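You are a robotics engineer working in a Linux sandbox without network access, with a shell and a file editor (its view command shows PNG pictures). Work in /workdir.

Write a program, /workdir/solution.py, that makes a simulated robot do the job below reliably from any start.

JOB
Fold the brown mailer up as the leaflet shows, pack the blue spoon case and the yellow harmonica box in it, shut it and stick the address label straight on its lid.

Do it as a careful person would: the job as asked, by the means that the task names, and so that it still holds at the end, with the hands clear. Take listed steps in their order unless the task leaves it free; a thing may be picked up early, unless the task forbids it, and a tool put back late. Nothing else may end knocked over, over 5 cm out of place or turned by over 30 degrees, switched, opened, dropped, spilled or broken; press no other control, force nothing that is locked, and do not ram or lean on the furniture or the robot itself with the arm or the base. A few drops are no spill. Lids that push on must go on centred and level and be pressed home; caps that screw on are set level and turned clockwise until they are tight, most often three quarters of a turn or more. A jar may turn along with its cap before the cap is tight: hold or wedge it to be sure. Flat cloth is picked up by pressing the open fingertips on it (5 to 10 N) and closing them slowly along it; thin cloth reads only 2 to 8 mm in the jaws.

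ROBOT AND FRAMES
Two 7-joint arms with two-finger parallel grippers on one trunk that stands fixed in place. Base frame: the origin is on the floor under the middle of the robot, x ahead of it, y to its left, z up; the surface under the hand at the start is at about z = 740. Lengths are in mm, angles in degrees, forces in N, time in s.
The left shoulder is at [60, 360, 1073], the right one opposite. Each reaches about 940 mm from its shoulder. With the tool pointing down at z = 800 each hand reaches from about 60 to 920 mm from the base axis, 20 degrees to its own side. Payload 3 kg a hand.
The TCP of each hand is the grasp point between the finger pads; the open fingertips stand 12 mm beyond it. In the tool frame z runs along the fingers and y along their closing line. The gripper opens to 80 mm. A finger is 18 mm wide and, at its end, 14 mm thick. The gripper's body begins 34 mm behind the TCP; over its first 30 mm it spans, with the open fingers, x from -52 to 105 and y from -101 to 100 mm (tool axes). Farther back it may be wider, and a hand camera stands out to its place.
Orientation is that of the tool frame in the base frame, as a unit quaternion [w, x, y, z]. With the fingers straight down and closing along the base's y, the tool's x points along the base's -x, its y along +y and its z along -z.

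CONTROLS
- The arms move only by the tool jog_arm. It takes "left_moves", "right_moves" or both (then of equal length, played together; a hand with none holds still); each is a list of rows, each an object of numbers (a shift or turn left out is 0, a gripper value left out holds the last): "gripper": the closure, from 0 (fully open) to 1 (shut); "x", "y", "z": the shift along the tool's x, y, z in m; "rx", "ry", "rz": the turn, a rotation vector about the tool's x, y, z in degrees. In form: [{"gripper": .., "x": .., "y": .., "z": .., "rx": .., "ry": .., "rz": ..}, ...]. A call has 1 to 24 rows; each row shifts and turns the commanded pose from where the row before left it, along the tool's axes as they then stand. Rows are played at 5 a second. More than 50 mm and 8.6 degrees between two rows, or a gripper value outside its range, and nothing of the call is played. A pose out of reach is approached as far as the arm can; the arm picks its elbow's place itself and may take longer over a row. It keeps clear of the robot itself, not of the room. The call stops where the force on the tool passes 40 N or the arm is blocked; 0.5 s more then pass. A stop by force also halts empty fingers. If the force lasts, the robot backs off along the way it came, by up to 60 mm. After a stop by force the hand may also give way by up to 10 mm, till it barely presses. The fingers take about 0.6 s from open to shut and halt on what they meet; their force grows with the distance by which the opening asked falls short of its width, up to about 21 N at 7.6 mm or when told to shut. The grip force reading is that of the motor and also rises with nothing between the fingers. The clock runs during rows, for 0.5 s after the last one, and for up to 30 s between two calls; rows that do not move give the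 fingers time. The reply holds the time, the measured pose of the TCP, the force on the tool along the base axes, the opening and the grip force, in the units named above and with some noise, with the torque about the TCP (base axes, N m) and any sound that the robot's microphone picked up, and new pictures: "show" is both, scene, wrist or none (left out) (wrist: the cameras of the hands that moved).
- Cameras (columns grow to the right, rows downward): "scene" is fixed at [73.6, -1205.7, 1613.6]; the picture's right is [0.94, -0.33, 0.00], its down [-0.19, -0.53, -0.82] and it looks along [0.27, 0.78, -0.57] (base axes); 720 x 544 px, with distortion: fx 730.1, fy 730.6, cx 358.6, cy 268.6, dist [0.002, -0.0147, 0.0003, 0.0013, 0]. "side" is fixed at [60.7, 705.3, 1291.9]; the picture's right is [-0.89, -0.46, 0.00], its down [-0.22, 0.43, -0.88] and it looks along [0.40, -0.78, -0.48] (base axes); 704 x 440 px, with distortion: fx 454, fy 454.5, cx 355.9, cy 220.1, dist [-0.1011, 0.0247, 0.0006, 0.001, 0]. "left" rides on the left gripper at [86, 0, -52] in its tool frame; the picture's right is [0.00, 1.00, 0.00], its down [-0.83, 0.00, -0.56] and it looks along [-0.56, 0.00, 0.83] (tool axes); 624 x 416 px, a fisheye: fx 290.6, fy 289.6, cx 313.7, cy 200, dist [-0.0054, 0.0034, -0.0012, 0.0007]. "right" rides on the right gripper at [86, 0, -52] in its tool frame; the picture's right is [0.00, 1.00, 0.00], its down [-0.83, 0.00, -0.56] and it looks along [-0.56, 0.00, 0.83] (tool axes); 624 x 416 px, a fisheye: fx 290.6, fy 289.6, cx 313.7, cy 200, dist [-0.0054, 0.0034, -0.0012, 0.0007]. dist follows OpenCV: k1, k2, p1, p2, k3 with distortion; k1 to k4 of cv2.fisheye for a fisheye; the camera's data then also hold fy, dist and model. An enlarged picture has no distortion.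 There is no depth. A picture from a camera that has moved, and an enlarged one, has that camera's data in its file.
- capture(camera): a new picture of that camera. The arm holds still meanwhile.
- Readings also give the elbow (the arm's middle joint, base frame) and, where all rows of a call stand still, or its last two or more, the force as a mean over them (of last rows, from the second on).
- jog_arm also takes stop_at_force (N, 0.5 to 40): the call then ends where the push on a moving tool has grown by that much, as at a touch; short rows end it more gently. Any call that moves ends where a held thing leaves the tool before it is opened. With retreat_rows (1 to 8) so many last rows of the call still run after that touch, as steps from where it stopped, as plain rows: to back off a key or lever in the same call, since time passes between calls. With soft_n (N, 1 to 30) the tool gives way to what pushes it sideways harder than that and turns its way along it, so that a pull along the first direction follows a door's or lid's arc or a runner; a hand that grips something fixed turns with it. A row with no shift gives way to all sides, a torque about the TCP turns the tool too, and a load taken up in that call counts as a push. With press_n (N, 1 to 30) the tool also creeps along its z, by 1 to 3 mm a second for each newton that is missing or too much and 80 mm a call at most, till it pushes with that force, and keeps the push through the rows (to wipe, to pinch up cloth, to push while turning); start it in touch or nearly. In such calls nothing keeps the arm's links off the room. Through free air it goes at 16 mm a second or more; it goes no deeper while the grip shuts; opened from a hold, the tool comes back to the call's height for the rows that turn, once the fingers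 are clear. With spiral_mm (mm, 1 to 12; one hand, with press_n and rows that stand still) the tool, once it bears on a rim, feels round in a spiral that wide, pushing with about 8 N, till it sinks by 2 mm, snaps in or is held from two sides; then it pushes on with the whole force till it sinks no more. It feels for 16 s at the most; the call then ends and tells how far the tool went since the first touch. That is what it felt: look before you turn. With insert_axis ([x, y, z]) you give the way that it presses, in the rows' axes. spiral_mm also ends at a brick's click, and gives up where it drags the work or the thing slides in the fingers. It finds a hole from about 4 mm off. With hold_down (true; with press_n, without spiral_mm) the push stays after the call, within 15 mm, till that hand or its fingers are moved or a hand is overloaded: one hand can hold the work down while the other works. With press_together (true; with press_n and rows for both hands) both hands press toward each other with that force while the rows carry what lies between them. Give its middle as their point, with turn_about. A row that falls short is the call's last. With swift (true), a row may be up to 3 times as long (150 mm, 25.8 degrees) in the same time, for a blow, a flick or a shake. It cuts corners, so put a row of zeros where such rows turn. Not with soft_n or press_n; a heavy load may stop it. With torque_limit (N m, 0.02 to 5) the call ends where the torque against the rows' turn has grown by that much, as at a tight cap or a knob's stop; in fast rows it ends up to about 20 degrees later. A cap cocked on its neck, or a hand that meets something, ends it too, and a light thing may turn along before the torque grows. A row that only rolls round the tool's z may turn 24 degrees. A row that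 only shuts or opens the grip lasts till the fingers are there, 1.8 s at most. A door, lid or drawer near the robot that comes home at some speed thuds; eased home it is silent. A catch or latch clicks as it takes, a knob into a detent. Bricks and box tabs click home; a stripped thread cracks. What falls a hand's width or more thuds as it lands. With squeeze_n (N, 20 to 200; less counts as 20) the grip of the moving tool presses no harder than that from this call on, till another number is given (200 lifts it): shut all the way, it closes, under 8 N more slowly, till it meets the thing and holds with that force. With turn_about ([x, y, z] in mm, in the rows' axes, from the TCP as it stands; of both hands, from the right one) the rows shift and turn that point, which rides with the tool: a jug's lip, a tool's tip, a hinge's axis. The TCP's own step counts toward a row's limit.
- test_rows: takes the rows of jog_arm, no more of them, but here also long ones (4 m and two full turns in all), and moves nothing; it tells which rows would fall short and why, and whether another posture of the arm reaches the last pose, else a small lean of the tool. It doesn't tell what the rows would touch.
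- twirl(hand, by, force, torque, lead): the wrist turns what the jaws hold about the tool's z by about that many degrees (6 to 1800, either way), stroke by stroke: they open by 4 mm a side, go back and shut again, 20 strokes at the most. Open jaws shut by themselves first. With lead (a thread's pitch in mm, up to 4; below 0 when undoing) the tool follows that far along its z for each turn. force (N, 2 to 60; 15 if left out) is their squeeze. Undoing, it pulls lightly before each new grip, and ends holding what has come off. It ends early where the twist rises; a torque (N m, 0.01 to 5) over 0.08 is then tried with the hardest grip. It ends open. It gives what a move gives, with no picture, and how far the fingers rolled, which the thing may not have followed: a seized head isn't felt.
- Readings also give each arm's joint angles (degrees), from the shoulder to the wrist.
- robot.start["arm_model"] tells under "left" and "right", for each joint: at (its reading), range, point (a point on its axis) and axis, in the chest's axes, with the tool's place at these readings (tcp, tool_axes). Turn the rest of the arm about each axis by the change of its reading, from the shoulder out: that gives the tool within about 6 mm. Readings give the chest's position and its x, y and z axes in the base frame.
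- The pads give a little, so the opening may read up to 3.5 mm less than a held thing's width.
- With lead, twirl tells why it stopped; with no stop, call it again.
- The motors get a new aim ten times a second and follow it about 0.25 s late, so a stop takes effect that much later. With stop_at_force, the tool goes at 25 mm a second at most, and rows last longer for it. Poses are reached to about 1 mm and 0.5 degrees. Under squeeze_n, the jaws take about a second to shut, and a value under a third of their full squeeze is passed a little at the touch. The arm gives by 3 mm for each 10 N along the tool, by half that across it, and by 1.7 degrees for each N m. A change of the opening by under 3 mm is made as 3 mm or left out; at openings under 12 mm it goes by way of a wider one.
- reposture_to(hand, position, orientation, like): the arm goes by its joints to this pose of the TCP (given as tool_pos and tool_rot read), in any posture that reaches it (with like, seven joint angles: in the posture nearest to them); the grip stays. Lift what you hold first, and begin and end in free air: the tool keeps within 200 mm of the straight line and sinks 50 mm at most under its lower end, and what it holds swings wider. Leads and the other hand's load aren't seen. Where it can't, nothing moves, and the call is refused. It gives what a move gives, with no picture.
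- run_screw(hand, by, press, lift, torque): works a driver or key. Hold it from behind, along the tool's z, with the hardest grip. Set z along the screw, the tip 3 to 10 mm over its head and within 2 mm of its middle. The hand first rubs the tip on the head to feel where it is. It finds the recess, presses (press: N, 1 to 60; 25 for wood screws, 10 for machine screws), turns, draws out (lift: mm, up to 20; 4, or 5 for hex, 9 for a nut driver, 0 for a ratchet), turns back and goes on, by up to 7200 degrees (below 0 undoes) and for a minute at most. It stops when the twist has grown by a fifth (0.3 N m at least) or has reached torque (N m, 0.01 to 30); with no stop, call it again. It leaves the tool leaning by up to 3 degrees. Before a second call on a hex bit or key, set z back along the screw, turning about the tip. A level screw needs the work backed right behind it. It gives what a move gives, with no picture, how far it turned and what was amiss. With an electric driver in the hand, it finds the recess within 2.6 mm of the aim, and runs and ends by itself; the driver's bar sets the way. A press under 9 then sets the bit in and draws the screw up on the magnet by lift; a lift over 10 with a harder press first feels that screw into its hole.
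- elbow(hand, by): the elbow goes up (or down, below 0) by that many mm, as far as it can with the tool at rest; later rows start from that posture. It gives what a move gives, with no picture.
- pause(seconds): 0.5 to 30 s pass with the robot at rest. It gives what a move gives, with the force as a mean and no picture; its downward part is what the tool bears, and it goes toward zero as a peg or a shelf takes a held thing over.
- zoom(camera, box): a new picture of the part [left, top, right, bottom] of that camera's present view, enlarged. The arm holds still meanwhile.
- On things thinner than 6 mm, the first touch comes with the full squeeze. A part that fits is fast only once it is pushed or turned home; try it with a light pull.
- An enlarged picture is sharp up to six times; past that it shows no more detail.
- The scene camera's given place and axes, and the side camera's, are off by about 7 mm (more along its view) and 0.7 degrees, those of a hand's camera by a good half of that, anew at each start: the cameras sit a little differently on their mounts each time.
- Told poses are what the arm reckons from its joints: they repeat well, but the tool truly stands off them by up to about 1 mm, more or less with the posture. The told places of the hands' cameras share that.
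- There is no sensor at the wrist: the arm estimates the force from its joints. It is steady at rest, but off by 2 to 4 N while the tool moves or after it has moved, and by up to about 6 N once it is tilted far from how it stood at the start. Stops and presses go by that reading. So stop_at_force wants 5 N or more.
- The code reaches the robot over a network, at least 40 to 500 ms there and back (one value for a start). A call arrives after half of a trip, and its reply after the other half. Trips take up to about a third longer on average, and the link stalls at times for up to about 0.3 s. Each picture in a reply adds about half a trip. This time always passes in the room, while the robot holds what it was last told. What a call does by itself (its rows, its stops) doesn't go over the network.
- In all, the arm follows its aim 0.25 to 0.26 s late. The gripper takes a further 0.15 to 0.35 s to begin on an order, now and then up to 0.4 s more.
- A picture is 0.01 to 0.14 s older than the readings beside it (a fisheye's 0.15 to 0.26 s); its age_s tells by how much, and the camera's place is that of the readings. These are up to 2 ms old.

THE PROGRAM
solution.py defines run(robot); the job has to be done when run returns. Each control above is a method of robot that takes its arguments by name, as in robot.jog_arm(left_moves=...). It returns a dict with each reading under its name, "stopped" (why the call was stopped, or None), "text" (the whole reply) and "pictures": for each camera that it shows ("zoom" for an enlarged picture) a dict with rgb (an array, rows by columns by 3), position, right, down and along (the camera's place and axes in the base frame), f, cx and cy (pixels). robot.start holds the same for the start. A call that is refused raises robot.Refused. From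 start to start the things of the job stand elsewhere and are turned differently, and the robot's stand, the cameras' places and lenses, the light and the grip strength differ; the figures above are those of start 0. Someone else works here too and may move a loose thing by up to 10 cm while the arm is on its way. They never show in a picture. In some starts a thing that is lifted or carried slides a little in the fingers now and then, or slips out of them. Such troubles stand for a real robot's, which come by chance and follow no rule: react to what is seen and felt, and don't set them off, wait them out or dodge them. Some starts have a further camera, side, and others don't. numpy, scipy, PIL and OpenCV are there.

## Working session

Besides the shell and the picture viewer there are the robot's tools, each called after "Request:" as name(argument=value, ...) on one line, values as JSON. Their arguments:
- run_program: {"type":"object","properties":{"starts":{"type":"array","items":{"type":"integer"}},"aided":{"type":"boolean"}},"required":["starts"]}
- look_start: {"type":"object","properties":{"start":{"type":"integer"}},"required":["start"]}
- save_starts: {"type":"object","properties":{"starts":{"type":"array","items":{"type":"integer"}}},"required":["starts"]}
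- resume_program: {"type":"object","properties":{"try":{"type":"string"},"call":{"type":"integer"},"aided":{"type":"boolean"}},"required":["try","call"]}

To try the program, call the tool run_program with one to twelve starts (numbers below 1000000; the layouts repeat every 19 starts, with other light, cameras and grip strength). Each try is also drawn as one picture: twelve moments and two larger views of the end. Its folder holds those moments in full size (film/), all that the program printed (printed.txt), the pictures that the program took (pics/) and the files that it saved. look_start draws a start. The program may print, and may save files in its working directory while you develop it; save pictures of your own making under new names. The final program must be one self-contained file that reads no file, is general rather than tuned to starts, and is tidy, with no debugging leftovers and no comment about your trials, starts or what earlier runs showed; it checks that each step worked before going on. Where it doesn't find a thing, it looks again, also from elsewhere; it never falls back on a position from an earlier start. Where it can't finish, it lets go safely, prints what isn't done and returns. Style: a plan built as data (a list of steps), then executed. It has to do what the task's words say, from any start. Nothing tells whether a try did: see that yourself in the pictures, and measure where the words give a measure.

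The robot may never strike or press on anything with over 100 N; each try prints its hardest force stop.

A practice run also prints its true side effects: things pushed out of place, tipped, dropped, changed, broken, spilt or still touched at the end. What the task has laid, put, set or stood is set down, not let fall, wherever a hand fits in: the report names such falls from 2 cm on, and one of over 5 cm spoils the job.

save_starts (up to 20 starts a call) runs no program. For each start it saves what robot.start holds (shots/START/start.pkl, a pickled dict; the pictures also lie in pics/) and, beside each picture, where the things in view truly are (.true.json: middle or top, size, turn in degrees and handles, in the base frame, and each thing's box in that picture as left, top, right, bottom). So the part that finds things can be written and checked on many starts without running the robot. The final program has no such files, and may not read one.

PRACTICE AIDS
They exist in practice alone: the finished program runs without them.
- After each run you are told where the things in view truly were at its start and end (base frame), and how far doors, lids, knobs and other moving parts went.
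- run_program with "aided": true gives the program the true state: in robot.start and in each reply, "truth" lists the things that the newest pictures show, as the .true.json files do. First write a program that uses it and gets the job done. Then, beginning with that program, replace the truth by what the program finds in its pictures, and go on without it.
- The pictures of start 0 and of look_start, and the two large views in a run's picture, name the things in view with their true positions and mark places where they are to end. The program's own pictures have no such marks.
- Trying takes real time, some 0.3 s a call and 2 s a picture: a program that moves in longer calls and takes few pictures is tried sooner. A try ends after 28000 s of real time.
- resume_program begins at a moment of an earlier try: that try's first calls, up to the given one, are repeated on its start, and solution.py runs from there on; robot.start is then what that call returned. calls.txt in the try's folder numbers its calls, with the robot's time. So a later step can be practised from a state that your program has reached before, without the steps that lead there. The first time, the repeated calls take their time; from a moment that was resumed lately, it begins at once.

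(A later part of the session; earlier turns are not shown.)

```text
truly, at the start (base frame, mm): brown mailer middle [382.0, 49.0, 741.0], turned -75.0 degrees; blue spoon case middle [376.0, 442.0, 756.0], turned -137.0 degrees; brown mailer inside top [386.0, 50.0, 743.0], turned -75.0 degrees; yellow harmonica box middle [433.0, 375.0, 757.0], turned -144.0 degrees; address label middle [376.0, -316.0, 815.0], turned -69.0 degrees; brown mailer right back ear middle [505.0, -51.0, 741.0], turned to 0.0 degrees (shut 90.0, open 0.0); brown mailer right inner wall middle [434.0, -142.0, 741.0], turned to 0.0 degrees (shut 90.0, open 0.0); brown mailer right wall top middle [425.0, -111.0, 741.0], turned to 0.0 degrees (shut 90.0, open 0.0); brown mailer right lid wing middle [592.0, -12.0, 741.0], turned to 0.0 degrees (shut 90.0, open 0.0); brown mailer right outer wall middle [417.0, -79.0, 741.0], turned to 0.0 degrees (shut 90.0, open 0.0); sold tray middle [404.0, 408.0, 745.0], turned -140.0 degrees; label feeder middle [409.0, -303.0, 777.0], turned -69.0 degrees; brown mailer back wall middle [473.0, 74.0, 741.0], turned to -0.0 degrees (shut 90.0, open 0.0); brown mailer right front ear middle [327.0, -99.0, 741.0], turned to -0.0 degrees (shut 90.0, open 0.0); brown mailer lid middle [561.0, 98.0, 741.0], turned to 0.0 degrees (shut 90.0, open 0.0); brown mailer tuck flap middle [646.0, 121.0, 741.0], turned to -0.0 degrees (shut 90.0, open 0.0)
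truly, at the end (base frame, mm): brown mailer middle [461.0, 2.0, 741.0], turned -88.0 degrees; blue spoon case middle [502.0, 2.0, 754.0], turned -88.0 degrees; brown mailer inside top [465.0, 3.0, 743.0], turned -88.0 degrees; yellow harmonica box middle [441.0, -1.0, 755.0], turned -86.0 degrees; address label middle [458.0, -16.0, 800.0], turned -89.0 degrees; brown mailer right wall top middle [464.0, -98.0, 801.0], turned to 89.3 degrees (shut 90.0, open 0.0); brown mailer left wall top middle [459.0, 103.0, 801.0], turned to 89.8 degrees (shut 90.0, open 0.0); brown mailer right lid wing middle [464.0, -89.0, 776.0], turned to 91.4 degrees (shut 90.0, open 0.0); brown mailer left lid wing middle [459.0, 93.0, 776.0], turned to 92.9 degrees (shut 90.0, open 0.0); brown mailer right outer wall middle [464.0, -101.0, 771.0], turned to 89.5 degrees (shut 90.0, open 0.0); brown mailer right inner wall middle [464.0, -94.0, 772.0], turned to 90.1 degrees (shut 90.0, open 0.0); brown mailer left outer wall middle [458.0, 106.0, 771.0], turned to 89.5 degrees (shut 90.0, open 0.0); brown mailer left inner wall middle [459.0, 99.0, 771.0], turned to 89.5 degrees (shut 90.0, open 0.0); brown mailer left back ear middle [494.0, 103.0, 769.0], turned to 89.6 degrees (shut 90.0, open 0.0); brown mailer right back ear middle [499.0, -97.0, 769.0], turned to 89.6 degrees (shut 90.0, open 0.0); brown mailer right front ear middle [428.0, -99.0, 770.0], turned to 89.6 degrees (shut 90.0, open 0.0)
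truly, parts that move: brown mailer right back ear turns from 90 (shut) to 0 (open) degrees: 0 at the start, 0 to 154.9 on the way, 89.6 at the end; brown mailer right inner wall turns from 90 (shut) to 0 (open) degrees: 0 at the start, 0 to 107.5 on the way, 90.1 at the end; brown mailer right wall top turns from 90 (shut) to 0 (open) degrees: 0 at the start, 0 to 99.3 on the way, 89.3 at the end; brown mailer right lid wing turns from 90 (shut) to 0 (open) degrees: 0 at the start, -1.4 to 160 on the way, 91.4 at the end; brown mailer right outer wall turns from 90 (shut) to 0 (open) degrees: 0 at the start, 0 to 90.4 on the way, 89.5 at the end; brown mailer back wall turns from 90 (shut) to 0 (open) degrees: -0 at the start, -0 to 107.4 on the way, 90.6 at the end; brown mailer right front ear turns from 90 (shut) to 0 (open) degrees: -0 at the start, -69.1 to 157.6 on the way, 89.6 at the end; brown mailer lid turns from 90 (shut) to 0 (open) degrees: 0 at the start, -111.7 to 91.5 on the way, 91.5 at the end
The mailer is folded, packed, shut and labelled.

start 56: the program ran to its end; ended at 285 s after 176 calls; force stops 2, the hardest at 40 N; side effects: none; picture: runs/089_start56/film.png
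truly, at the start (base frame, mm): brown mailer middle [486.0, -87.0, 741.0], turned -66.0 degrees; blue spoon case middle [509.0, 349.0, 756.0], turned -132.0 degrees; brown mailer inside top [490.0, -85.0, 743.0], turned -66.0 degrees; yellow harmonica box middle [572.0, 287.0, 757.0], turned -139.0 degrees; address label middle [558.0, -388.0, 815.0], turned -93.0 degrees; brown mailer right outer wall middle [541.0, -208.0, 741.0], turned to 0.0 degrees (shut 90.0, open 0.0); brown mailer right wall top middle [555.0, -238.0, 741.0], turned to 0.0 degrees (shut 90.0, open 0.0); brown mailer right front ear middle [455.0, -242.0, 741.0], turned to -0.0 degrees (shut 90.0, open 0.0); brown mailer right inner wall middle [568.0, -267.0, 741.0], turned to 0.0 degrees (shut 90.0, open 0.0); brown mailer right back ear middle [623.0, -166.0, 741.0], turned to 0.0 degrees (shut 90.0, open 0.0); label feeder middle [593.0, -389.0, 777.0], turned -93.0 degrees; brown mailer front wall middle [401.0, -125.0, 741.0], turned to 0.0 degrees (shut 90.0, open 0.0); sold tray middle [540.0, 318.0, 745.0], turned -135.0 degrees; brown mailer back wall middle [571.0, -48.0, 741.0], turned to -0.0 degrees (shut 90.0, open 0.0); brown mailer right lid wing middle [703.0, -113.0, 741.0], turned to 0.0 degrees (shut 90.0, open 0.0); brown mailer left lid wing middle [609.0, 94.0, 741.0], turned to 0.0 degrees (shut 90.0, open 0.0)
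truly, at the end (base frame, mm): brown mailer middle [442.0, -29.0, 741.0], turned -80.0 degrees; blue spoon case middle [509.0, 349.0, 756.0], turned -132.0 degrees; brown mailer inside top [446.0, -28.0, 743.0], turned -80.0 degrees; yellow harmonica box middle [572.0, 287.0, 757.0], turned -139.0 degrees; address label middle [558.0, -388.0, 815.0], turned -93.0 degrees; brown mailer front wall middle [377.0, -40.0, 771.0], turned to 84.8 degrees (shut 90.0, open 0.0); brown mailer right lid wing middle [618.0, -113.0, 820.0], turned to 0.9 degrees (shut 90.0, open 0.0); brown mailer left front ear middle [345.0, 83.0, 769.0], turned to -19.5 degrees (shut 90.0, open 0.0); brown mailer left outer wall middle [419.0, 102.0, 742.0], turned to 0.1 degrees (shut 90.0, open 0.0); brown mailer back wall middle [528.0, -13.0, 760.0], turned to 39.4 degrees (shut 90.0, open 0.0); brown mailer left wall top middle [413.0, 135.0, 742.0], turned to -0.1 degrees (shut 90.0, open 0.0); brown mailer left back ear middle [504.0, 113.0, 759.0], turned to 0.1 degrees (shut 90.0, open 0.0); brown mailer left inner wall middle [407.0, 166.0, 742.0], turned to -0.0 degrees (shut 90.0, open 0.0); brown mailer right back ear middle [549.0, -140.0, 760.0], turned to 0.4 degrees (shut 90.0, open 0.0); brown mailer right front ear middle [390.0, -167.0, 769.0], turned to -19.5 degrees (shut 90.0, open 0.0); brown mailer tuck flap middle [664.0, 11.0, 876.0], turned to 1.2 degrees (shut 90.0, open 0.0)
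truly, parts that move: brown mailer right outer wall turns from 90 (shut) to 0 (open) degrees: 0 at the start, 0 to 0.5 on the way, 0.1 at the end; brown mailer right wall top turns from 90 (shut) to 0 (open) degrees: 0 at the start, 0 to 0 on the way, -0 at the end; brown mailer right front ear turns from 90 (shut) to 0 (open) degrees: -0 at the start, -43.1 to 0.1 on the way, -19.5 at the end; brown mailer right inner wall turns from 90 (shut) to 0 (open) degrees: 0 at the start, 0 to 0 on the way, -0 at the end; brown mailer right back ear turns from 90 (shut) to 0 (open) degrees: 0 at the start, 0 to 0.4 on the way, 0.4 at the end; brown mailer front wall turns from 90 (shut) to 0 (open) degrees: 0 at the start, 0 to 150.6 on the way, 84.8 at the end; brown mailer back wall turns from 90 (shut) to 0 (open) degrees: -0 at the start, -0 to 96.2 on the way, 39.4 at the end; brown mailer right lid wing turns from 90 (shut) to 0 (open) degrees: 0 at the start, -0.9 to 4.4 on the way, 0.9 at the end
raise the back wall: stopped in row 16 (left hand): the force on the tool passed its limit at 40 N (the readin
raise the back wall: the back wall does not stand
raise the back wall: stopped in row 8 (left hand): the force on the tool passed its limit at 40 N (the reading
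Not done:

start 62: the program ran to its end; ended at 544 s after 319 calls; force stops 2, the hardest at 42 N; side effects: none; picture: runs/089_start62/film.png
truly, at the start (base frame, mm): brown mailer middle [354.0, -90.0, 741.0], turned -118.0 degrees; blue spoon case middle [344.0, 321.0, 756.0], turned -156.0 degrees; brown mailer inside top [357.0, -92.0, 743.0], turned -118.0 degrees; yellow harmonica box middle [376.0, 239.0, 757.0], turned -163.0 degrees; address label middle [327.0, -431.0, 815.0], turned -115.0 degrees; brown mailer lid middle [517.0, -178.0, 741.0], turned to 0.0 degrees (shut 90.0, open 0.0); brown mailer back wall middle [436.0, -135.0, 741.0], turned to -0.0 degrees (shut 90.0, open 0.0); brown mailer right lid wing middle [465.0, -279.0, 741.0], turned to 0.0 degrees (shut 90.0, open 0.0); brown mailer right back ear middle [374.0, -247.0, 741.0], turned to 0.0 degrees (shut 90.0, open 0.0); brown mailer tuck flap middle [595.0, -220.0, 741.0], turned to -0.0 degrees (shut 90.0, open 0.0); brown mailer left lid wing middle [573.0, -79.0, 741.0], turned to 0.0 degrees (shut 90.0, open 0.0); brown mailer left back ear middle [496.0, -21.0, 741.0], turned to 0.0 degrees (shut 90.0, open 0.0); brown mailer right outer wall middle [291.0, -207.0, 741.0], turned to 0.0 degrees (shut 90.0, open 0.0); brown mailer right wall top middle [275.0, -236.0, 741.0], turned to 0.0 degrees (shut 90.0, open 0.0); brown mailer right inner wall middle [260.0, -265.0, 741.0], turned to 0.0 degrees (shut 90.0, open 0.0); brown mailer left outer wall middle [417.0, 27.0, 741.0], turned to 0.0 degrees (shut 90.0, open 0.0)
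truly, at the end (base frame, mm): brown mailer middle [528.0, -19.0, 741.0], turned -91.0 degrees; blue spoon case middle [344.0, 321.0, 756.0], turned -156.0 degrees; brown mailer inside top [532.0, -19.0, 743.0], turned -91.0 degrees; yellow harmonica box middle [376.0, 239.0, 757.0], turned -163.0 degrees; address label middle [327.0, -431.0, 815.0], turned -115.0 degrees; brown mailer left front ear middle [494.0, 84.0, 770.0], turned to 85.1 degrees (shut 90.0, open 0.0); brown mailer right wall top middle [527.0, -119.0, 801.0], turned to 88.3 degrees (shut 90.0, open 0.0); brown mailer left inner wall middle [530.0, 136.0, 784.0], turned to 65.9 degrees (shut 90.0, open 0.0); brown mailer right front ear middle [491.0, -118.0, 770.0], turned to 89.6 degrees (shut 90.0, open 0.0); brown mailer left lid wing middle [594.0, 94.0, 865.0], turned to -0.5 degrees (shut 90.0, open 0.0); brown mailer left back ear middle [565.0, 81.0, 770.0], turned to 88.9 degrees (shut 90.0, open 0.0); brown mailer right inner wall middle [527.0, -115.0, 772.0], turned to 91.0 degrees (shut 90.0, open 0.0); brown mailer right outer wall middle [527.0, -122.0, 771.0], turned to 89.5 degrees (shut 90.0, open 0.0); brown mailer left outer wall middle [530.0, 114.0, 747.0], turned to 10.3 degrees (shut 90.0, open 0.0); brown mailer left wall top middle [530.0, 145.0, 755.0], turned to 36.8 degrees (shut 90.0, open 0.0); brown mailer front wall middle [464.0, -18.0, 771.0], turned to 89.9 degrees (shut 90.0, open 0.0)
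truly, parts that move: brown mailer lid turns from 90 (shut) to 0 (open) degrees: 0 at the start, -1 to 7.8 on the way, 0 at the end; brown mailer back wall turns from 90 (shut) to 0 (open) degrees: -0 at the start, -0 to 106.9 on the way, 90.2 at the end; brown mailer right lid wing turns from 90 (shut) to 0 (open) degrees: 0 at the start, -1.1 to 1.4 on the way, 0.4 at the end; brown mailer right back ear turns from 90 (shut) to 0 (open) degrees: 0 at the start, 0 to 155.7 on the way, 89.6 at the end; brown mailer tuck flap turns from 90 (shut) to 0 (open) degrees: -0 at the start, -0 to 1.4 on the way, 1.1 at the end; brown mailer left lid wing turns from 90 (shut) to 0 (open) degrees: 0 at the start, -0.6 to 1.2 on the way, -0.5 at the end; brown mailer left back ear turns from 90 (shut) to 0 (open) degrees: 0 at the start, 0 to 156.1 on the way, 88.9 at the end; brown mailer right outer wall turns from 90 (shut) to 0 (open) degrees: 0 at the start, 0 to 90.4 on the way, 89.5 at the end
raise the front wall: stopped in row 5 (left hand): the force on the tool passed its limit at 40 N (the readin
fold the left side: the left wall is not in the jaws
fold the left side: stopped in row 10 (left hand): the force on the tool passed its limit at 42 N (the reading
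fold the left side: the left wall is not in the jaws
Not done:

start 65: the program ran to its end; ended at 780 s after 470 calls; force stops 0; side effects: none; picture: runs/089_start65/film.png
truly, at the start (base frame, mm): brown mailer middle [449.0, -86.0, 741.0], turned -109.0 degrees; blue spoon case middle [463.0, 241.0, 756.0], turned 94.0 degrees; brown mailer inside top [453.0, -87.0, 743.0], turned -109.0 degrees; yellow harmonica box middle [375.0, 239.0, 757.0], turned 87.0 degrees; address label middle [442.0, -494.0, 815.0], turned -74.0 degrees; brown mailer right lid wing middle [588.0, -255.0, 741.0], turned to 0.0 degrees (shut 90.0, open 0.0); brown mailer left inner wall middle [514.0, 101.0, 741.0], turned to 0.0 degrees (shut 90.0, open 0.0); brown mailer left wall top middle [503.0, 71.0, 741.0], turned to 0.0 degrees (shut 90.0, open 0.0); brown mailer left outer wall middle [493.0, 40.0, 741.0], turned to 0.0 degrees (shut 90.0, open 0.0); brown mailer left back ear middle [578.0, 5.0, 741.0], turned to 0.0 degrees (shut 90.0, open 0.0); brown mailer right back ear middle [494.0, -237.0, 741.0], turned to 0.0 degrees (shut 90.0, open 0.0); brown mailer lid middle [624.0, -147.0, 741.0], turned to 0.0 degrees (shut 90.0, open 0.0); brown mailer tuck flap middle [707.0, -176.0, 741.0], turned to -0.0 degrees (shut 90.0, open 0.0); brown mailer left front ear middle [404.0, 66.0, 741.0], turned to -0.0 degrees (shut 90.0, open 0.0); brown mailer back wall middle [537.0, -117.0, 741.0], turned to -0.0 degrees (shut 90.0, open 0.0); sold tray middle [419.0, 240.0, 745.0], turned 91.0 degrees
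truly, at the end (base frame, mm): brown mailer middle [463.0, -40.0, 741.0], turned -90.0 degrees; blue spoon case middle [503.0, -43.0, 754.0], turned 91.0 degrees; brown mailer inside top [467.0, -40.0, 743.0], turned -90.0 degrees; yellow harmonica box middle [445.0, -40.0, 755.0], turned 91.0 degrees; address label middle [460.0, -57.0, 800.0], turned -90.0 degrees; brown mailer right wall top middle [463.0, -140.0, 801.0], turned to 87.0 degrees (shut 90.0, open 0.0); brown mailer left wall top middle [462.0, 60.0, 801.0], turned to 88.9 degrees (shut 90.0, open 0.0); brown mailer right lid wing middle [463.0, -132.0, 776.0], turned to 89.8 degrees (shut 90.0, open 0.0); brown mailer left lid wing middle [463.0, 52.0, 776.0], turned to 91.4 degrees (shut 90.0, open 0.0); brown mailer right outer wall middle [463.0, -143.0, 771.0], turned to 89.5 degrees (shut 90.0, open 0.0); brown mailer left outer wall middle [462.0, 64.0, 771.0], turned to 89.5 degrees (shut 90.0, open 0.0); brown mailer right inner wall middle [463.0, -136.0, 772.0], turned to 92.3 degrees (shut 90.0, open 0.0); brown mailer left inner wall middle [462.0, 56.0, 772.0], turned to 90.4 degrees (shut 90.0, open 0.0); brown mailer left back ear middle [497.0, 60.0, 769.0], turned to 89.6 degrees (shut 90.0, open 0.0); brown mailer right back ear middle [498.0, -140.0, 769.0], turned to 89.6 degrees (shut 90.0, open 0.0); brown mailer right front ear middle [427.0, -140.0, 770.0], turned to 89.6 degrees (shut 90.0, open 0.0)
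truly, parts that move: brown mailer right lid wing turns from 90 (shut) to 0 (open) degrees: 0 at the start, -1.4 to 157.3 on the way, 89.8 at the end; brown mailer left inner wall turns from 90 (shut) to 0 (open) degrees: 0 at the start, 0 to 110 on the way, 90.4 at the end; brown mailer left wall top turns from 90 (shut) to 0 (open) degrees: 0 at the start, 0 to 99.1 on the way, 88.9 at the end; brown mailer left outer wall turns from 90 (shut) to 0 (open) degrees: 0 at the start, 0 to 90.4 on the way, 89.5 at the end; brown mailer left back ear turns from 90 (shut) to 0 (open) degrees: 0 at the start, 0 to 156.8 on the way, 89.6 at the end; brown mailer right back ear turns from 90 (shut) to 0 (open) degrees: 0 at the start, 0 to 154.6 on the way, 89.6 at the end; brown mailer lid turns from 90 (shut) to 0 (open) degrees: 0 at the start, -110 to 91.5 on the way, 91.5 at the end; brown mailer tuck flap turns from 90 (shut) to 0 (open) degrees: -0 at the start, -0.1 to 113.4 on the way, 88 at the end
The mailer is folded, packed, shut and labelled.

start 68: the program ran to its end; ended at 926 s after 506 calls; force stops 1, the hardest at 40 N; side effects: none; picture: runs/089_start68/film.png
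truly, at the start (base frame, mm): brown mailer middle [482.0, -138.0, 741.0], turned -60.0 degrees; blue spoon case middle [464.0, 211.0, 756.0], turned -36.0 degrees; brown mailer inside top [486.0, -136.0, 743.0], turned -60.0 degrees; yellow harmonica box middle [519.0, 280.0, 757.0], turned -43.0 degrees; address label middle [540.0, -571.0, 815.0], turned -71.0 degrees; brown mailer right inner wall middle [582.0, -309.0, 741.0], turned to 0.0 degrees (shut 90.0, open 0.0); brown mailer right wall top middle [566.0, -281.0, 741.0], turned to 0.0 degrees (shut 90.0, open 0.0); brown mailer right front ear middle [468.0, -296.0, 741.0], turned to -0.0 degrees (shut 90.0, open 0.0); brown mailer right outer wall middle [549.0, -253.0, 741.0], turned to 0.0 degrees (shut 90.0, open 0.0); label feeder middle [574.0, -560.0, 777.0], turned -71.0 degrees; brown mailer right back ear middle [627.0, -203.0, 741.0], turned to 0.0 degrees (shut 90.0, open 0.0); brown mailer left lid wing middle [586.0, 54.0, 741.0], turned to 0.0 degrees (shut 90.0, open 0.0); brown mailer left back ear middle [497.0, 19.0, 741.0], turned to 0.0 degrees (shut 90.0, open 0.0); sold tray middle [491.0, 246.0, 745.0], turned -39.0 degrees; brown mailer front wall middle [402.0, -186.0, 741.0], turned to 0.0 degrees (shut 90.0, open 0.0); brown mailer left inner wall middle [382.0, 32.0, 741.0], turned to 0.0 degrees (shut 90.0, open 0.0)
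truly, at the end (base frame, mm): brown mailer middle [464.0, -68.0, 741.0], turned -87.0 degrees; blue spoon case middle [504.0, -71.0, 754.0], turned -86.0 degrees; brown mailer inside top [468.0, -68.0, 743.0], turned -87.0 degrees; yellow harmonica box middle [442.0, -73.0, 755.0], turned -86.0 degrees; address label middle [463.0, -86.0, 800.0], turned -87.0 degrees; brown mailer right wall top middle [469.0, -168.0, 801.0], turned to 87.8 degrees (shut 90.0, open 0.0); brown mailer left wall top middle [458.0, 32.0, 801.0], turned to 86.2 degrees (shut 90.0, open 0.0); brown mailer right lid wing middle [469.0, -159.0, 776.0], turned to 93.2 degrees (shut 90.0, open 0.0); brown mailer left lid wing middle [459.0, 22.0, 776.0], turned to 93.7 degrees (shut 90.0, open 0.0); brown mailer right outer wall middle [470.0, -172.0, 771.0], turned to 89.5 degrees (shut 90.0, open 0.0); brown mailer left outer wall middle [458.0, 35.0, 771.0], turned to 89.5 degrees (shut 90.0, open 0.0); brown mailer right inner wall middle [469.0, -164.0, 772.0], turned to 91.5 degrees (shut 90.0, open 0.0); brown mailer left inner wall middle [459.0, 28.0, 772.0], turned to 93.1 degrees (shut 90.0, open 0.0); brown mailer left back ear middle [493.0, 34.0, 769.0], turned to 89.6 degrees (shut 90.0, open 0.0); brown mailer right back ear middle [505.0, -166.0, 769.0], turned to 89.6 degrees (shut 90.0, open 0.0); brown mailer right front ear middle [434.0, -170.0, 770.0], turned to 89.6 degrees (shut 90.0, open 0.0)
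truly, parts that move: brown mailer right inner wall turns from 90 (shut) to 0 (open) degrees: 0 at the start, 0 to 107.6 on the way, 91.5 at the end; brown mailer right wall top turns from 90 (shut) to 0 (open) degrees: 0 at the start, 0 to 99 on the way, 87.8 at the end; brown mailer right front ear turns from 90 (shut) to 0 (open) degrees: -0 at the start, -43.2 to 155.5 on the way, 89.6 at the end; brown mailer right outer wall turns from 90 (shut) to 0 (open) degrees: 0 at the start, 0 to 90.4 on the way, 89.5 at the end; brown mailer right back ear turns from 90 (shut) to 0 (open) degrees: 0 at the start, 0 to 153.2 on the way, 89.6 at the end; brown mailer left lid wing turns from 90 (shut) to 0 (open) degrees: 0 at the start, -0.9 to 162.3 on the way, 93.7 at the end; brown mailer left back ear turns from 90 (shut) to 0 (open) degrees: 0 at the start, 0 to 155.1 on the way, 89.6 at the end; brown mailer front wall turns from 90 (shut) to 0 (open) degrees: 0 at the start, 0 to 150.6 on the way, 89.5 at the end
press it on: stopped in row 5 (right hand): the force on the tool passed its limit at 40 N (the readings are f
The mailer is folded, packed, shut and labelled.
```

```bash
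cd /workdir; ls runs | tail -15; wc -l v2/*.py; cat v2/h_plan.py
```

```text
087_start47
087_start48
088_start42
088_start43
088_start45
089_start50
089_start51
089_start52
089_start53
089_start54
089_start55
089_start56
089_start62
089_start65
089_start68
  127 v2/a_head.py
  159 v2/b_arms.py
  275 v2/c_sight.py
  152 v2/d_job.py
  315 v2/e_fold.py
  154 v2/f_pack.py
  192 v2/g_close.py
   64 v2/h_plan.py
   84 v2/z_dev.py
 1522 total
# ---------------------------------------------------------------- the plan

# A step that fails is tried again, after a fresh look at the mailer and at the creases named in `loose`.
Step = namedtuple("Step", "name action arguments loose tries", defaults=((), None, 3))

PLAN = [
    Step("survey the table", survey),
    Step("lay the blank square", lay_square, tries=5),
    Step("raise the front wall", raise_front, (), {"front": (0, 16, 50, 88)}),
    Step("crease the back wall", crease_back, (), {**HANGING_LID, "back": (0, 15, 28)}),
    Step("raise the back wall", raise_back, (), {**HANGING_LID, "back": (30, 45, 60)}),
    Step("turn in the right ears", fold_ears, (RIGHT,), HANGING_LID),
    Step("turn in the left ears", fold_ears, (LEFT,), HANGING_LID),
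    Step("fold the right side", fold_first_side, (), {"back": (60, 75, 90)}),
    Step("fold the left side", fold_second_side),
    Step("lay the lid back", lay_lid_back, (), ANY_OPEN_LID),
    Step("fold the right wing", fold_wing, (RIGHT,), ANY_OPEN_LID),
    Step("fold the left wing", fold_wing, (LEFT,), ANY_OPEN_LID),
    Step("pack the spoon case", pack, (SPOON_CASE, 9), OPEN_LID),
    Step("push it to the back", push_back, (SPOON_CASE, 41), OPEN_LID),
    Step("pack the harmonica box", pack, (HARMONICA_BOX, -17), OPEN_LID),
    Step("crease the tuck flap", crease_tuck, (), ANY_LID),
    Step("shut the lid", shut, (), ANY_LID),
    Step("lay the label on the lid", lay_label),
    Step("press it on", press_label, tries=2),
]


def let_go(job, keep=()):
    """Open what is shut on anything not named in `keep`, and draw both hands back, or else straight up."""
    job.settle(NAME)
    for side in NAME:
        for way in (-job.aim[side].R[:, 2], UP):
            try:
                if job.holds[side] not in keep:
                    if job.holds[side] != "rim":
                        job.grip(side, min(job.pose(side).width + 20, 80))
                    job.holds[side] = None
                if job.pose(side).p[2] < TABLE + 220:
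                    job.go(side, job.shifted(side, 70 * way), step=10)
                break
            except Trouble as trouble:
                print(f"the {NAME[side]} hand could not draw back: {trouble}")


def run(robot):
    job = Job(robot)
    for number, step in enumerate(PLAN):
        #@ if job.begin(number, step): continue
        for attempt in range(step.tries):
            try:
                if attempt and job.box:
                    job.look(loose=step.loose)
                step.action(job, *step.arguments)
                break
            except Trouble as trouble:
                print(f"{step.name}: {trouble}")
                #@ job.failed()
                let_go(job, keep=["label"] if attempt + 1 < step.tries else [])
        else:
            print("Not done:", "; ".join(rest.name for rest in PLAN[number:]))
            return
    #@ job.begin(len(PLAN), None)
    print("The mailer is folded, packed, shut and labelled.")
```

```bash
cd /workdir; cat v2/a_head.py; cat v2/b_arms.py 2>/dev/null
```

```text
"""Fold the mailer, pack the spoon case and the harmonica box, shut it and label it.

Lengths are in mm, angles in degrees. Places on the mailer are given in its own frame: u along
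its length (to the right as seen from its front), v toward its lid, z above the table. Moves are
written for the right side; `side` -1 mirrors them for the left hand.
"""
import copy
import itertools
import math
import re
from collections import namedtuple

import cv2
import numpy as np
from scipy.optimize import least_squares
from scipy.spatial.transform import Rotation

LEFT, RIGHT = -1, 1
NAME = {LEFT: "left", RIGHT: "right"}
UP = np.array([0.0, 0.0, 1.0])
TABLE = 740.0       # height of the table top
TIP = 12.0          # the fingertips stand this far beyond the TCP
TCP = (0, 0, 0)
BOARD = 2.8         # thickness of the card
HINGE = 60.4        # height of the lid's crease on the folded box
RIM = 61.8          # height of its walls
TRAY = 5.0          # height of the tray's floor
FEEDER = 75.0       # height of the label on its feeder
SQUARE = -90.0      # the turn at which the mailer's front faces the robot
POSTURE = [-3, 0, 30, 138, 0, 46, -65]      # joint angles with the elbow swung a little outward

Pose = namedtuple("Pose", "p R width")


class Trouble(Exception):
    """A step did not do what it should."""


def require(condition, complaint):
    if not condition:
        raise Trouble(complaint)


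# ---------------------------------------------------------------- geometry

def sin(deg):
    return np.sin(np.radians(deg))


def cos(deg):
    return np.cos(np.radians(deg))


def turn(x=0.0, y=0.0, z=0.0):
    """Rotation matrix of a rotation vector."""
    return cv2.Rodrigues(np.radians([x, y, z]))[0]


def turn_of(R):
    return Rotation.from_matrix(R).as_rotvec(degrees=True)


def wrap(deg, period=360.0):
    return (deg + period / 2) % period - period / 2


def span(first, last, step):
    return np.linspace(first, last, max(1, math.ceil(abs(last - first) / step - 1e-9)) + 1)


def arc(centre, radius, angle, sign=1):
    return centre[0] + sign * radius * cos(angle), centre[1] + radius * sin(angle)


def attitude(camera, lean=(0.0, 0.0)):
    """Fingers down, the hand's camera toward the azimuth `camera`, the wrist leant along `lean`."""
    return turn(-lean[1], lean[0]) @ turn(z=camera) @ np.diag([1.0, -1.0, -1.0])


class Frame:
    """A place and a turn on the table."""

    def __init__(self, x, y, yaw, z=0.0):
        self.origin = np.array([x, y, TABLE + z])
        self.R = turn(z=yaw)

    @property
    def yaw(self):
        return math.degrees(math.atan2(self.R[1, 0], self.R[0, 0]))

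    def world(self, point):
        return self.origin + np.asarray(point, float) @ self.R.T

    def local(self, point):
        return (point - self.origin) @ self.R

    def at(self, u, v, z=0.0, yaw=0.0):
        other = copy.copy(self)
        other.origin, other.R = self.world((u, v, z)), self.R @ turn(z=yaw)
        return other

    def toward(self, other, part):
        return self.at(*self.local(other.origin) * part, wrap(other.yaw - self.yaw) * part)

    def near(self, other, mm, deg):
        return np.linalg.norm(self.origin - other.origin) <= mm and abs(wrap(self.yaw - other.yaw)) <= deg

    def tipped(self, about, u=0.0, v=0.0):
        """This frame turned round its point `about` by so many degrees about u and v."""
        other = copy.copy(self)
        other.R = self.R @ turn(u, v)
        other.origin = self.world(about) - other.R @ np.asarray(about, float)
        return other

    def tool(self, side, point, camera, lean=(0, 0), width=None, contact=(0, 0, TIP)):
        """The tool pose that puts the tool's point `contact` at `point`."""
        R = attitude(camera, lean)
        p = np.asarray(point, float) - R @ contact
        if side == LEFT:
            p, R = p * [-1, 1, 1], np.diag([-1, 1, 1]) @ R @ np.diag([1, -1, 1])
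        return Pose(self.world(p), self.R @ R, width)

    def carry(self, pose, other):
        """Where a pose goes when this frame goes to the other."""
        return Pose(other.world(self.local(pose.p)), other.R @ self.R.T @ pose.R, pose.width)


# ---------------------------------------------------------------- arms

class Arms:
    """Turns lists of tool poses into jog rows, and keeps the pose at which each hand aims."""

    def __init__(self, robot):
        self.robot = robot
        self.state = robot.start
        self.aim = {side: self.pose(side) for side in NAME}
        self.clicks = 0

    def pose(self, side):
        w, x, y, z = self.state[NAME[side] + "_tool_rot"]
        return Pose(np.array(self.state[NAME[side] + "_tool_pos"], float),
                    Rotation.from_quat([x, y, z, w]).as_matrix(), self.state[NAME[side] + "_width"])

    def force(self, side):
        return np.array(self.state[NAME[side] + "_contact_force"], float)

    def call(self, control, **arguments):
        try:
            reply = getattr(self.robot, control)(**arguments)
        except self.robot.Refused as refusal:
            self.settle(NAME)
            raise Trouble(f"{control} was refused: {refusal}") from refusal
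        if "left_tool_pos" in reply:
            self.state = reply
        self.clicks += len(re.findall(r"\bclick", "".join(re.findall(r"heard:.*", reply["text"]))))
        return reply

    def wait(self, seconds):
        self.call("pause", seconds=seconds)

    def joints(self, side):
        return np.array(self.state[NAME[side] + "_joint angles"], float)

    def raise_elbow(self, side):
        """The elbow wanders as the hand turns; this brings it back over the arm."""
        if not 0 < self.joints(side)[2] < 50:
            self.call("elbow", hand=NAME[side], by=200)

    def untwist(self, side, goal):
        """At a pose high in free air, take the posture that keeps the forearm clear of the other one."""
        if np.any(np.abs(self.joints(side) - POSTURE)[[2, 4]] > (8, 60)):
            x, y, z, w = Rotation.from_matrix(goal.R).as_quat()
            self.call("reposture_to", hand=NAME[side], position=goal.p.tolist(), orientation=[w, x, y, z],
                      like=POSTURE)
            self.settle([side])

    def settle(self, sides):
        """After a stop the hands aim where they stand."""
        self.aim.update({side: self.pose(side)._replace(width=None) for side in sides})

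    def go(self, side, *poses, **options):
        self.move({side: poses}, **options)

    def grip(self, side, width):
        self.go(side, self.aim[side]._replace(width=width))

    def shifted(self, side, shift, width=None):
        return Pose(self.aim[side].p + shift, self.aim[side].R, width)

    def move(self, paths, step=45.0, carrying=False):
        """Play the paths ({side: [Pose]}) together, at most `step` mm a row."""
        stops = self.stops(paths, step)
        done, count, halts = 0, len(next(iter(stops.values()))), 0
        while done < count:
            size = math.ceil((count - done) / math.ceil((count - done) / 24))
            reply = self.call("jog_arm", **{NAME[side] + "_moves": [self.row(side, stop) for stop in way[done:done + size]]
                                            for side, way in stops.items()})
            why = reply["stopped"]
            miss = max(np.linalg.norm(self.pose(side).p - self.aim[side].p) for side in paths)
            if why or miss > 16 or "out of reach" in reply["text"]:
                self.settle(paths)
                halts += 1
                row = re.search(r"in row (\d+)", reply["text"])
                if why and row and "left the tool" in why and not carrying and halts < 5:
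                    done += int(row.group(1)) - 1       # card slid off a pad that only pushed it
                    continue
                require(not why and miss <= 16, why or "an arm fell short of its pose")
            done += size

    def stops(self, paths, step):
        stops, last = {side: [] for side in paths}, dict(self.aim)
        for i in range(max(map(len, paths.values()))):
            goals = {side: path[min(i, len(path) - 1)] for side, path in paths.items()}
            turns = {side: turn_of(last[side].R.T @ goal.R) for side, goal in goals.items()}
            rows = max(max(np.linalg.norm(goal.p - last[side].p) / step, np.linalg.norm(turns[side]) / 8.0)
                       for side, goal in goals.items())
            rows = max(1, math.ceil(rows - 1e-6))
            for side, goal in goals.items():
                p, R, _ = last[side]
                stops[side] += [Pose(p + (goal.p - p) * k / rows, R @ turn(*turns[side] * k / rows), goal.width)
                                for k in range(1, rows + 1)]
            last.update(goals)
        return stops

    def row(self, side, goal):
        at = self.aim[side]
        numbers = np.r_[at.R.T @ (goal.p - at.p) / 1000, turn_of(at.R.T @ goal.R)]
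        row = dict(zip(("x", "y", "z", "rx", "ry", "rz"), map(float, numbers)))
        if goal.width is not None:
            row["gripper"] = float(np.clip(1 - goal.width / 80, 0, 1))
        self.aim[side] = goal
        return row

    @staticmethod
    def swing(side, start, goal):
        """A straight path on which the wrist rolls the way that its last joint allows."""
        def split(R):
            axis = np.cross(-UP, R[:, 2])
            size = np.linalg.norm(axis)
            tilt = axis / (size + 1e-12) * math.degrees(math.atan2(size, -R[2, 2]))
            x = turn(*-tilt) @ R[:, 0]
            roll = side * math.degrees(math.atan2(-x[1], -x[0]))
            return np.r_[tilt, 180 + side * (wrap(roll - 80) + 80)]

        a, b = split(start.R), split(goal.R)
        return [Pose(start.p + (goal.p - start.p) * part, turn(*mix[:3]) @ attitude(mix[3]), goal.width)
                for part in span(0, 1, 1 / 6)[1:] for mix in [a + (b - a) * part]]

    def travel(self, goals, height, **options):
        """Up to the height over the table, across, and down to the goals ({side: Pose})."""
        def aloft(pose):
            return pose._replace(p=np.r_[pose.p[:2], max(pose.p[2], TABLE + height)])

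        tops = {side: aloft(self.shifted(side, 0)) for side in goals}
        self.move({side: [tops[side], *self.swing(side, tops[side], aloft(goal)), goal]
                   for side, goal in goals.items()}, **options)
        for side in goals:
            self.raise_elbow(side)

    def rise(self, goals):
        """Go up to poses high in free air ({side: Pose}), and end there in a good posture."""
        try:
            self.travel(goals, 150)
        except Trouble:
            require(all(self.pose(side).p[2] > TABLE + 130 for side in goals), "a hand cannot rise")
        for side, goal in goals.items():
            self.untwist(side, goal)
        if any(abs(self.pose(side).width - goal.width) > 5 for side, goal in goals.items()):
            self.move({side: [goal] for side, goal in goals.items()})

    def press(self, poses, newtons):
        """Bring the tools down on what lies at the poses ({side: Pose}) till each bears so many newtons."""
        def sunk(depths):
            return {side: [pose._replace(p=pose.p - UP * depths[side])] for side, pose in poses.items()}

        self.move(sunk(dict.fromkeys(poses, -4)), step=8)
        idle = {side: self.force(side)[2] for side in poses}
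        depths = dict.fromkeys(poses, 1.0)
        for _ in range(3):
            self.move(sunk(depths), step=1)
            lack = {side: newtons - self.force(side)[2] + idle[side] for side in poses}
            if max(map(abs, lack.values())) < 1.5:
                break
            depths = {side: depths[side] + lack[side] / 3.3 for side in poses}
```

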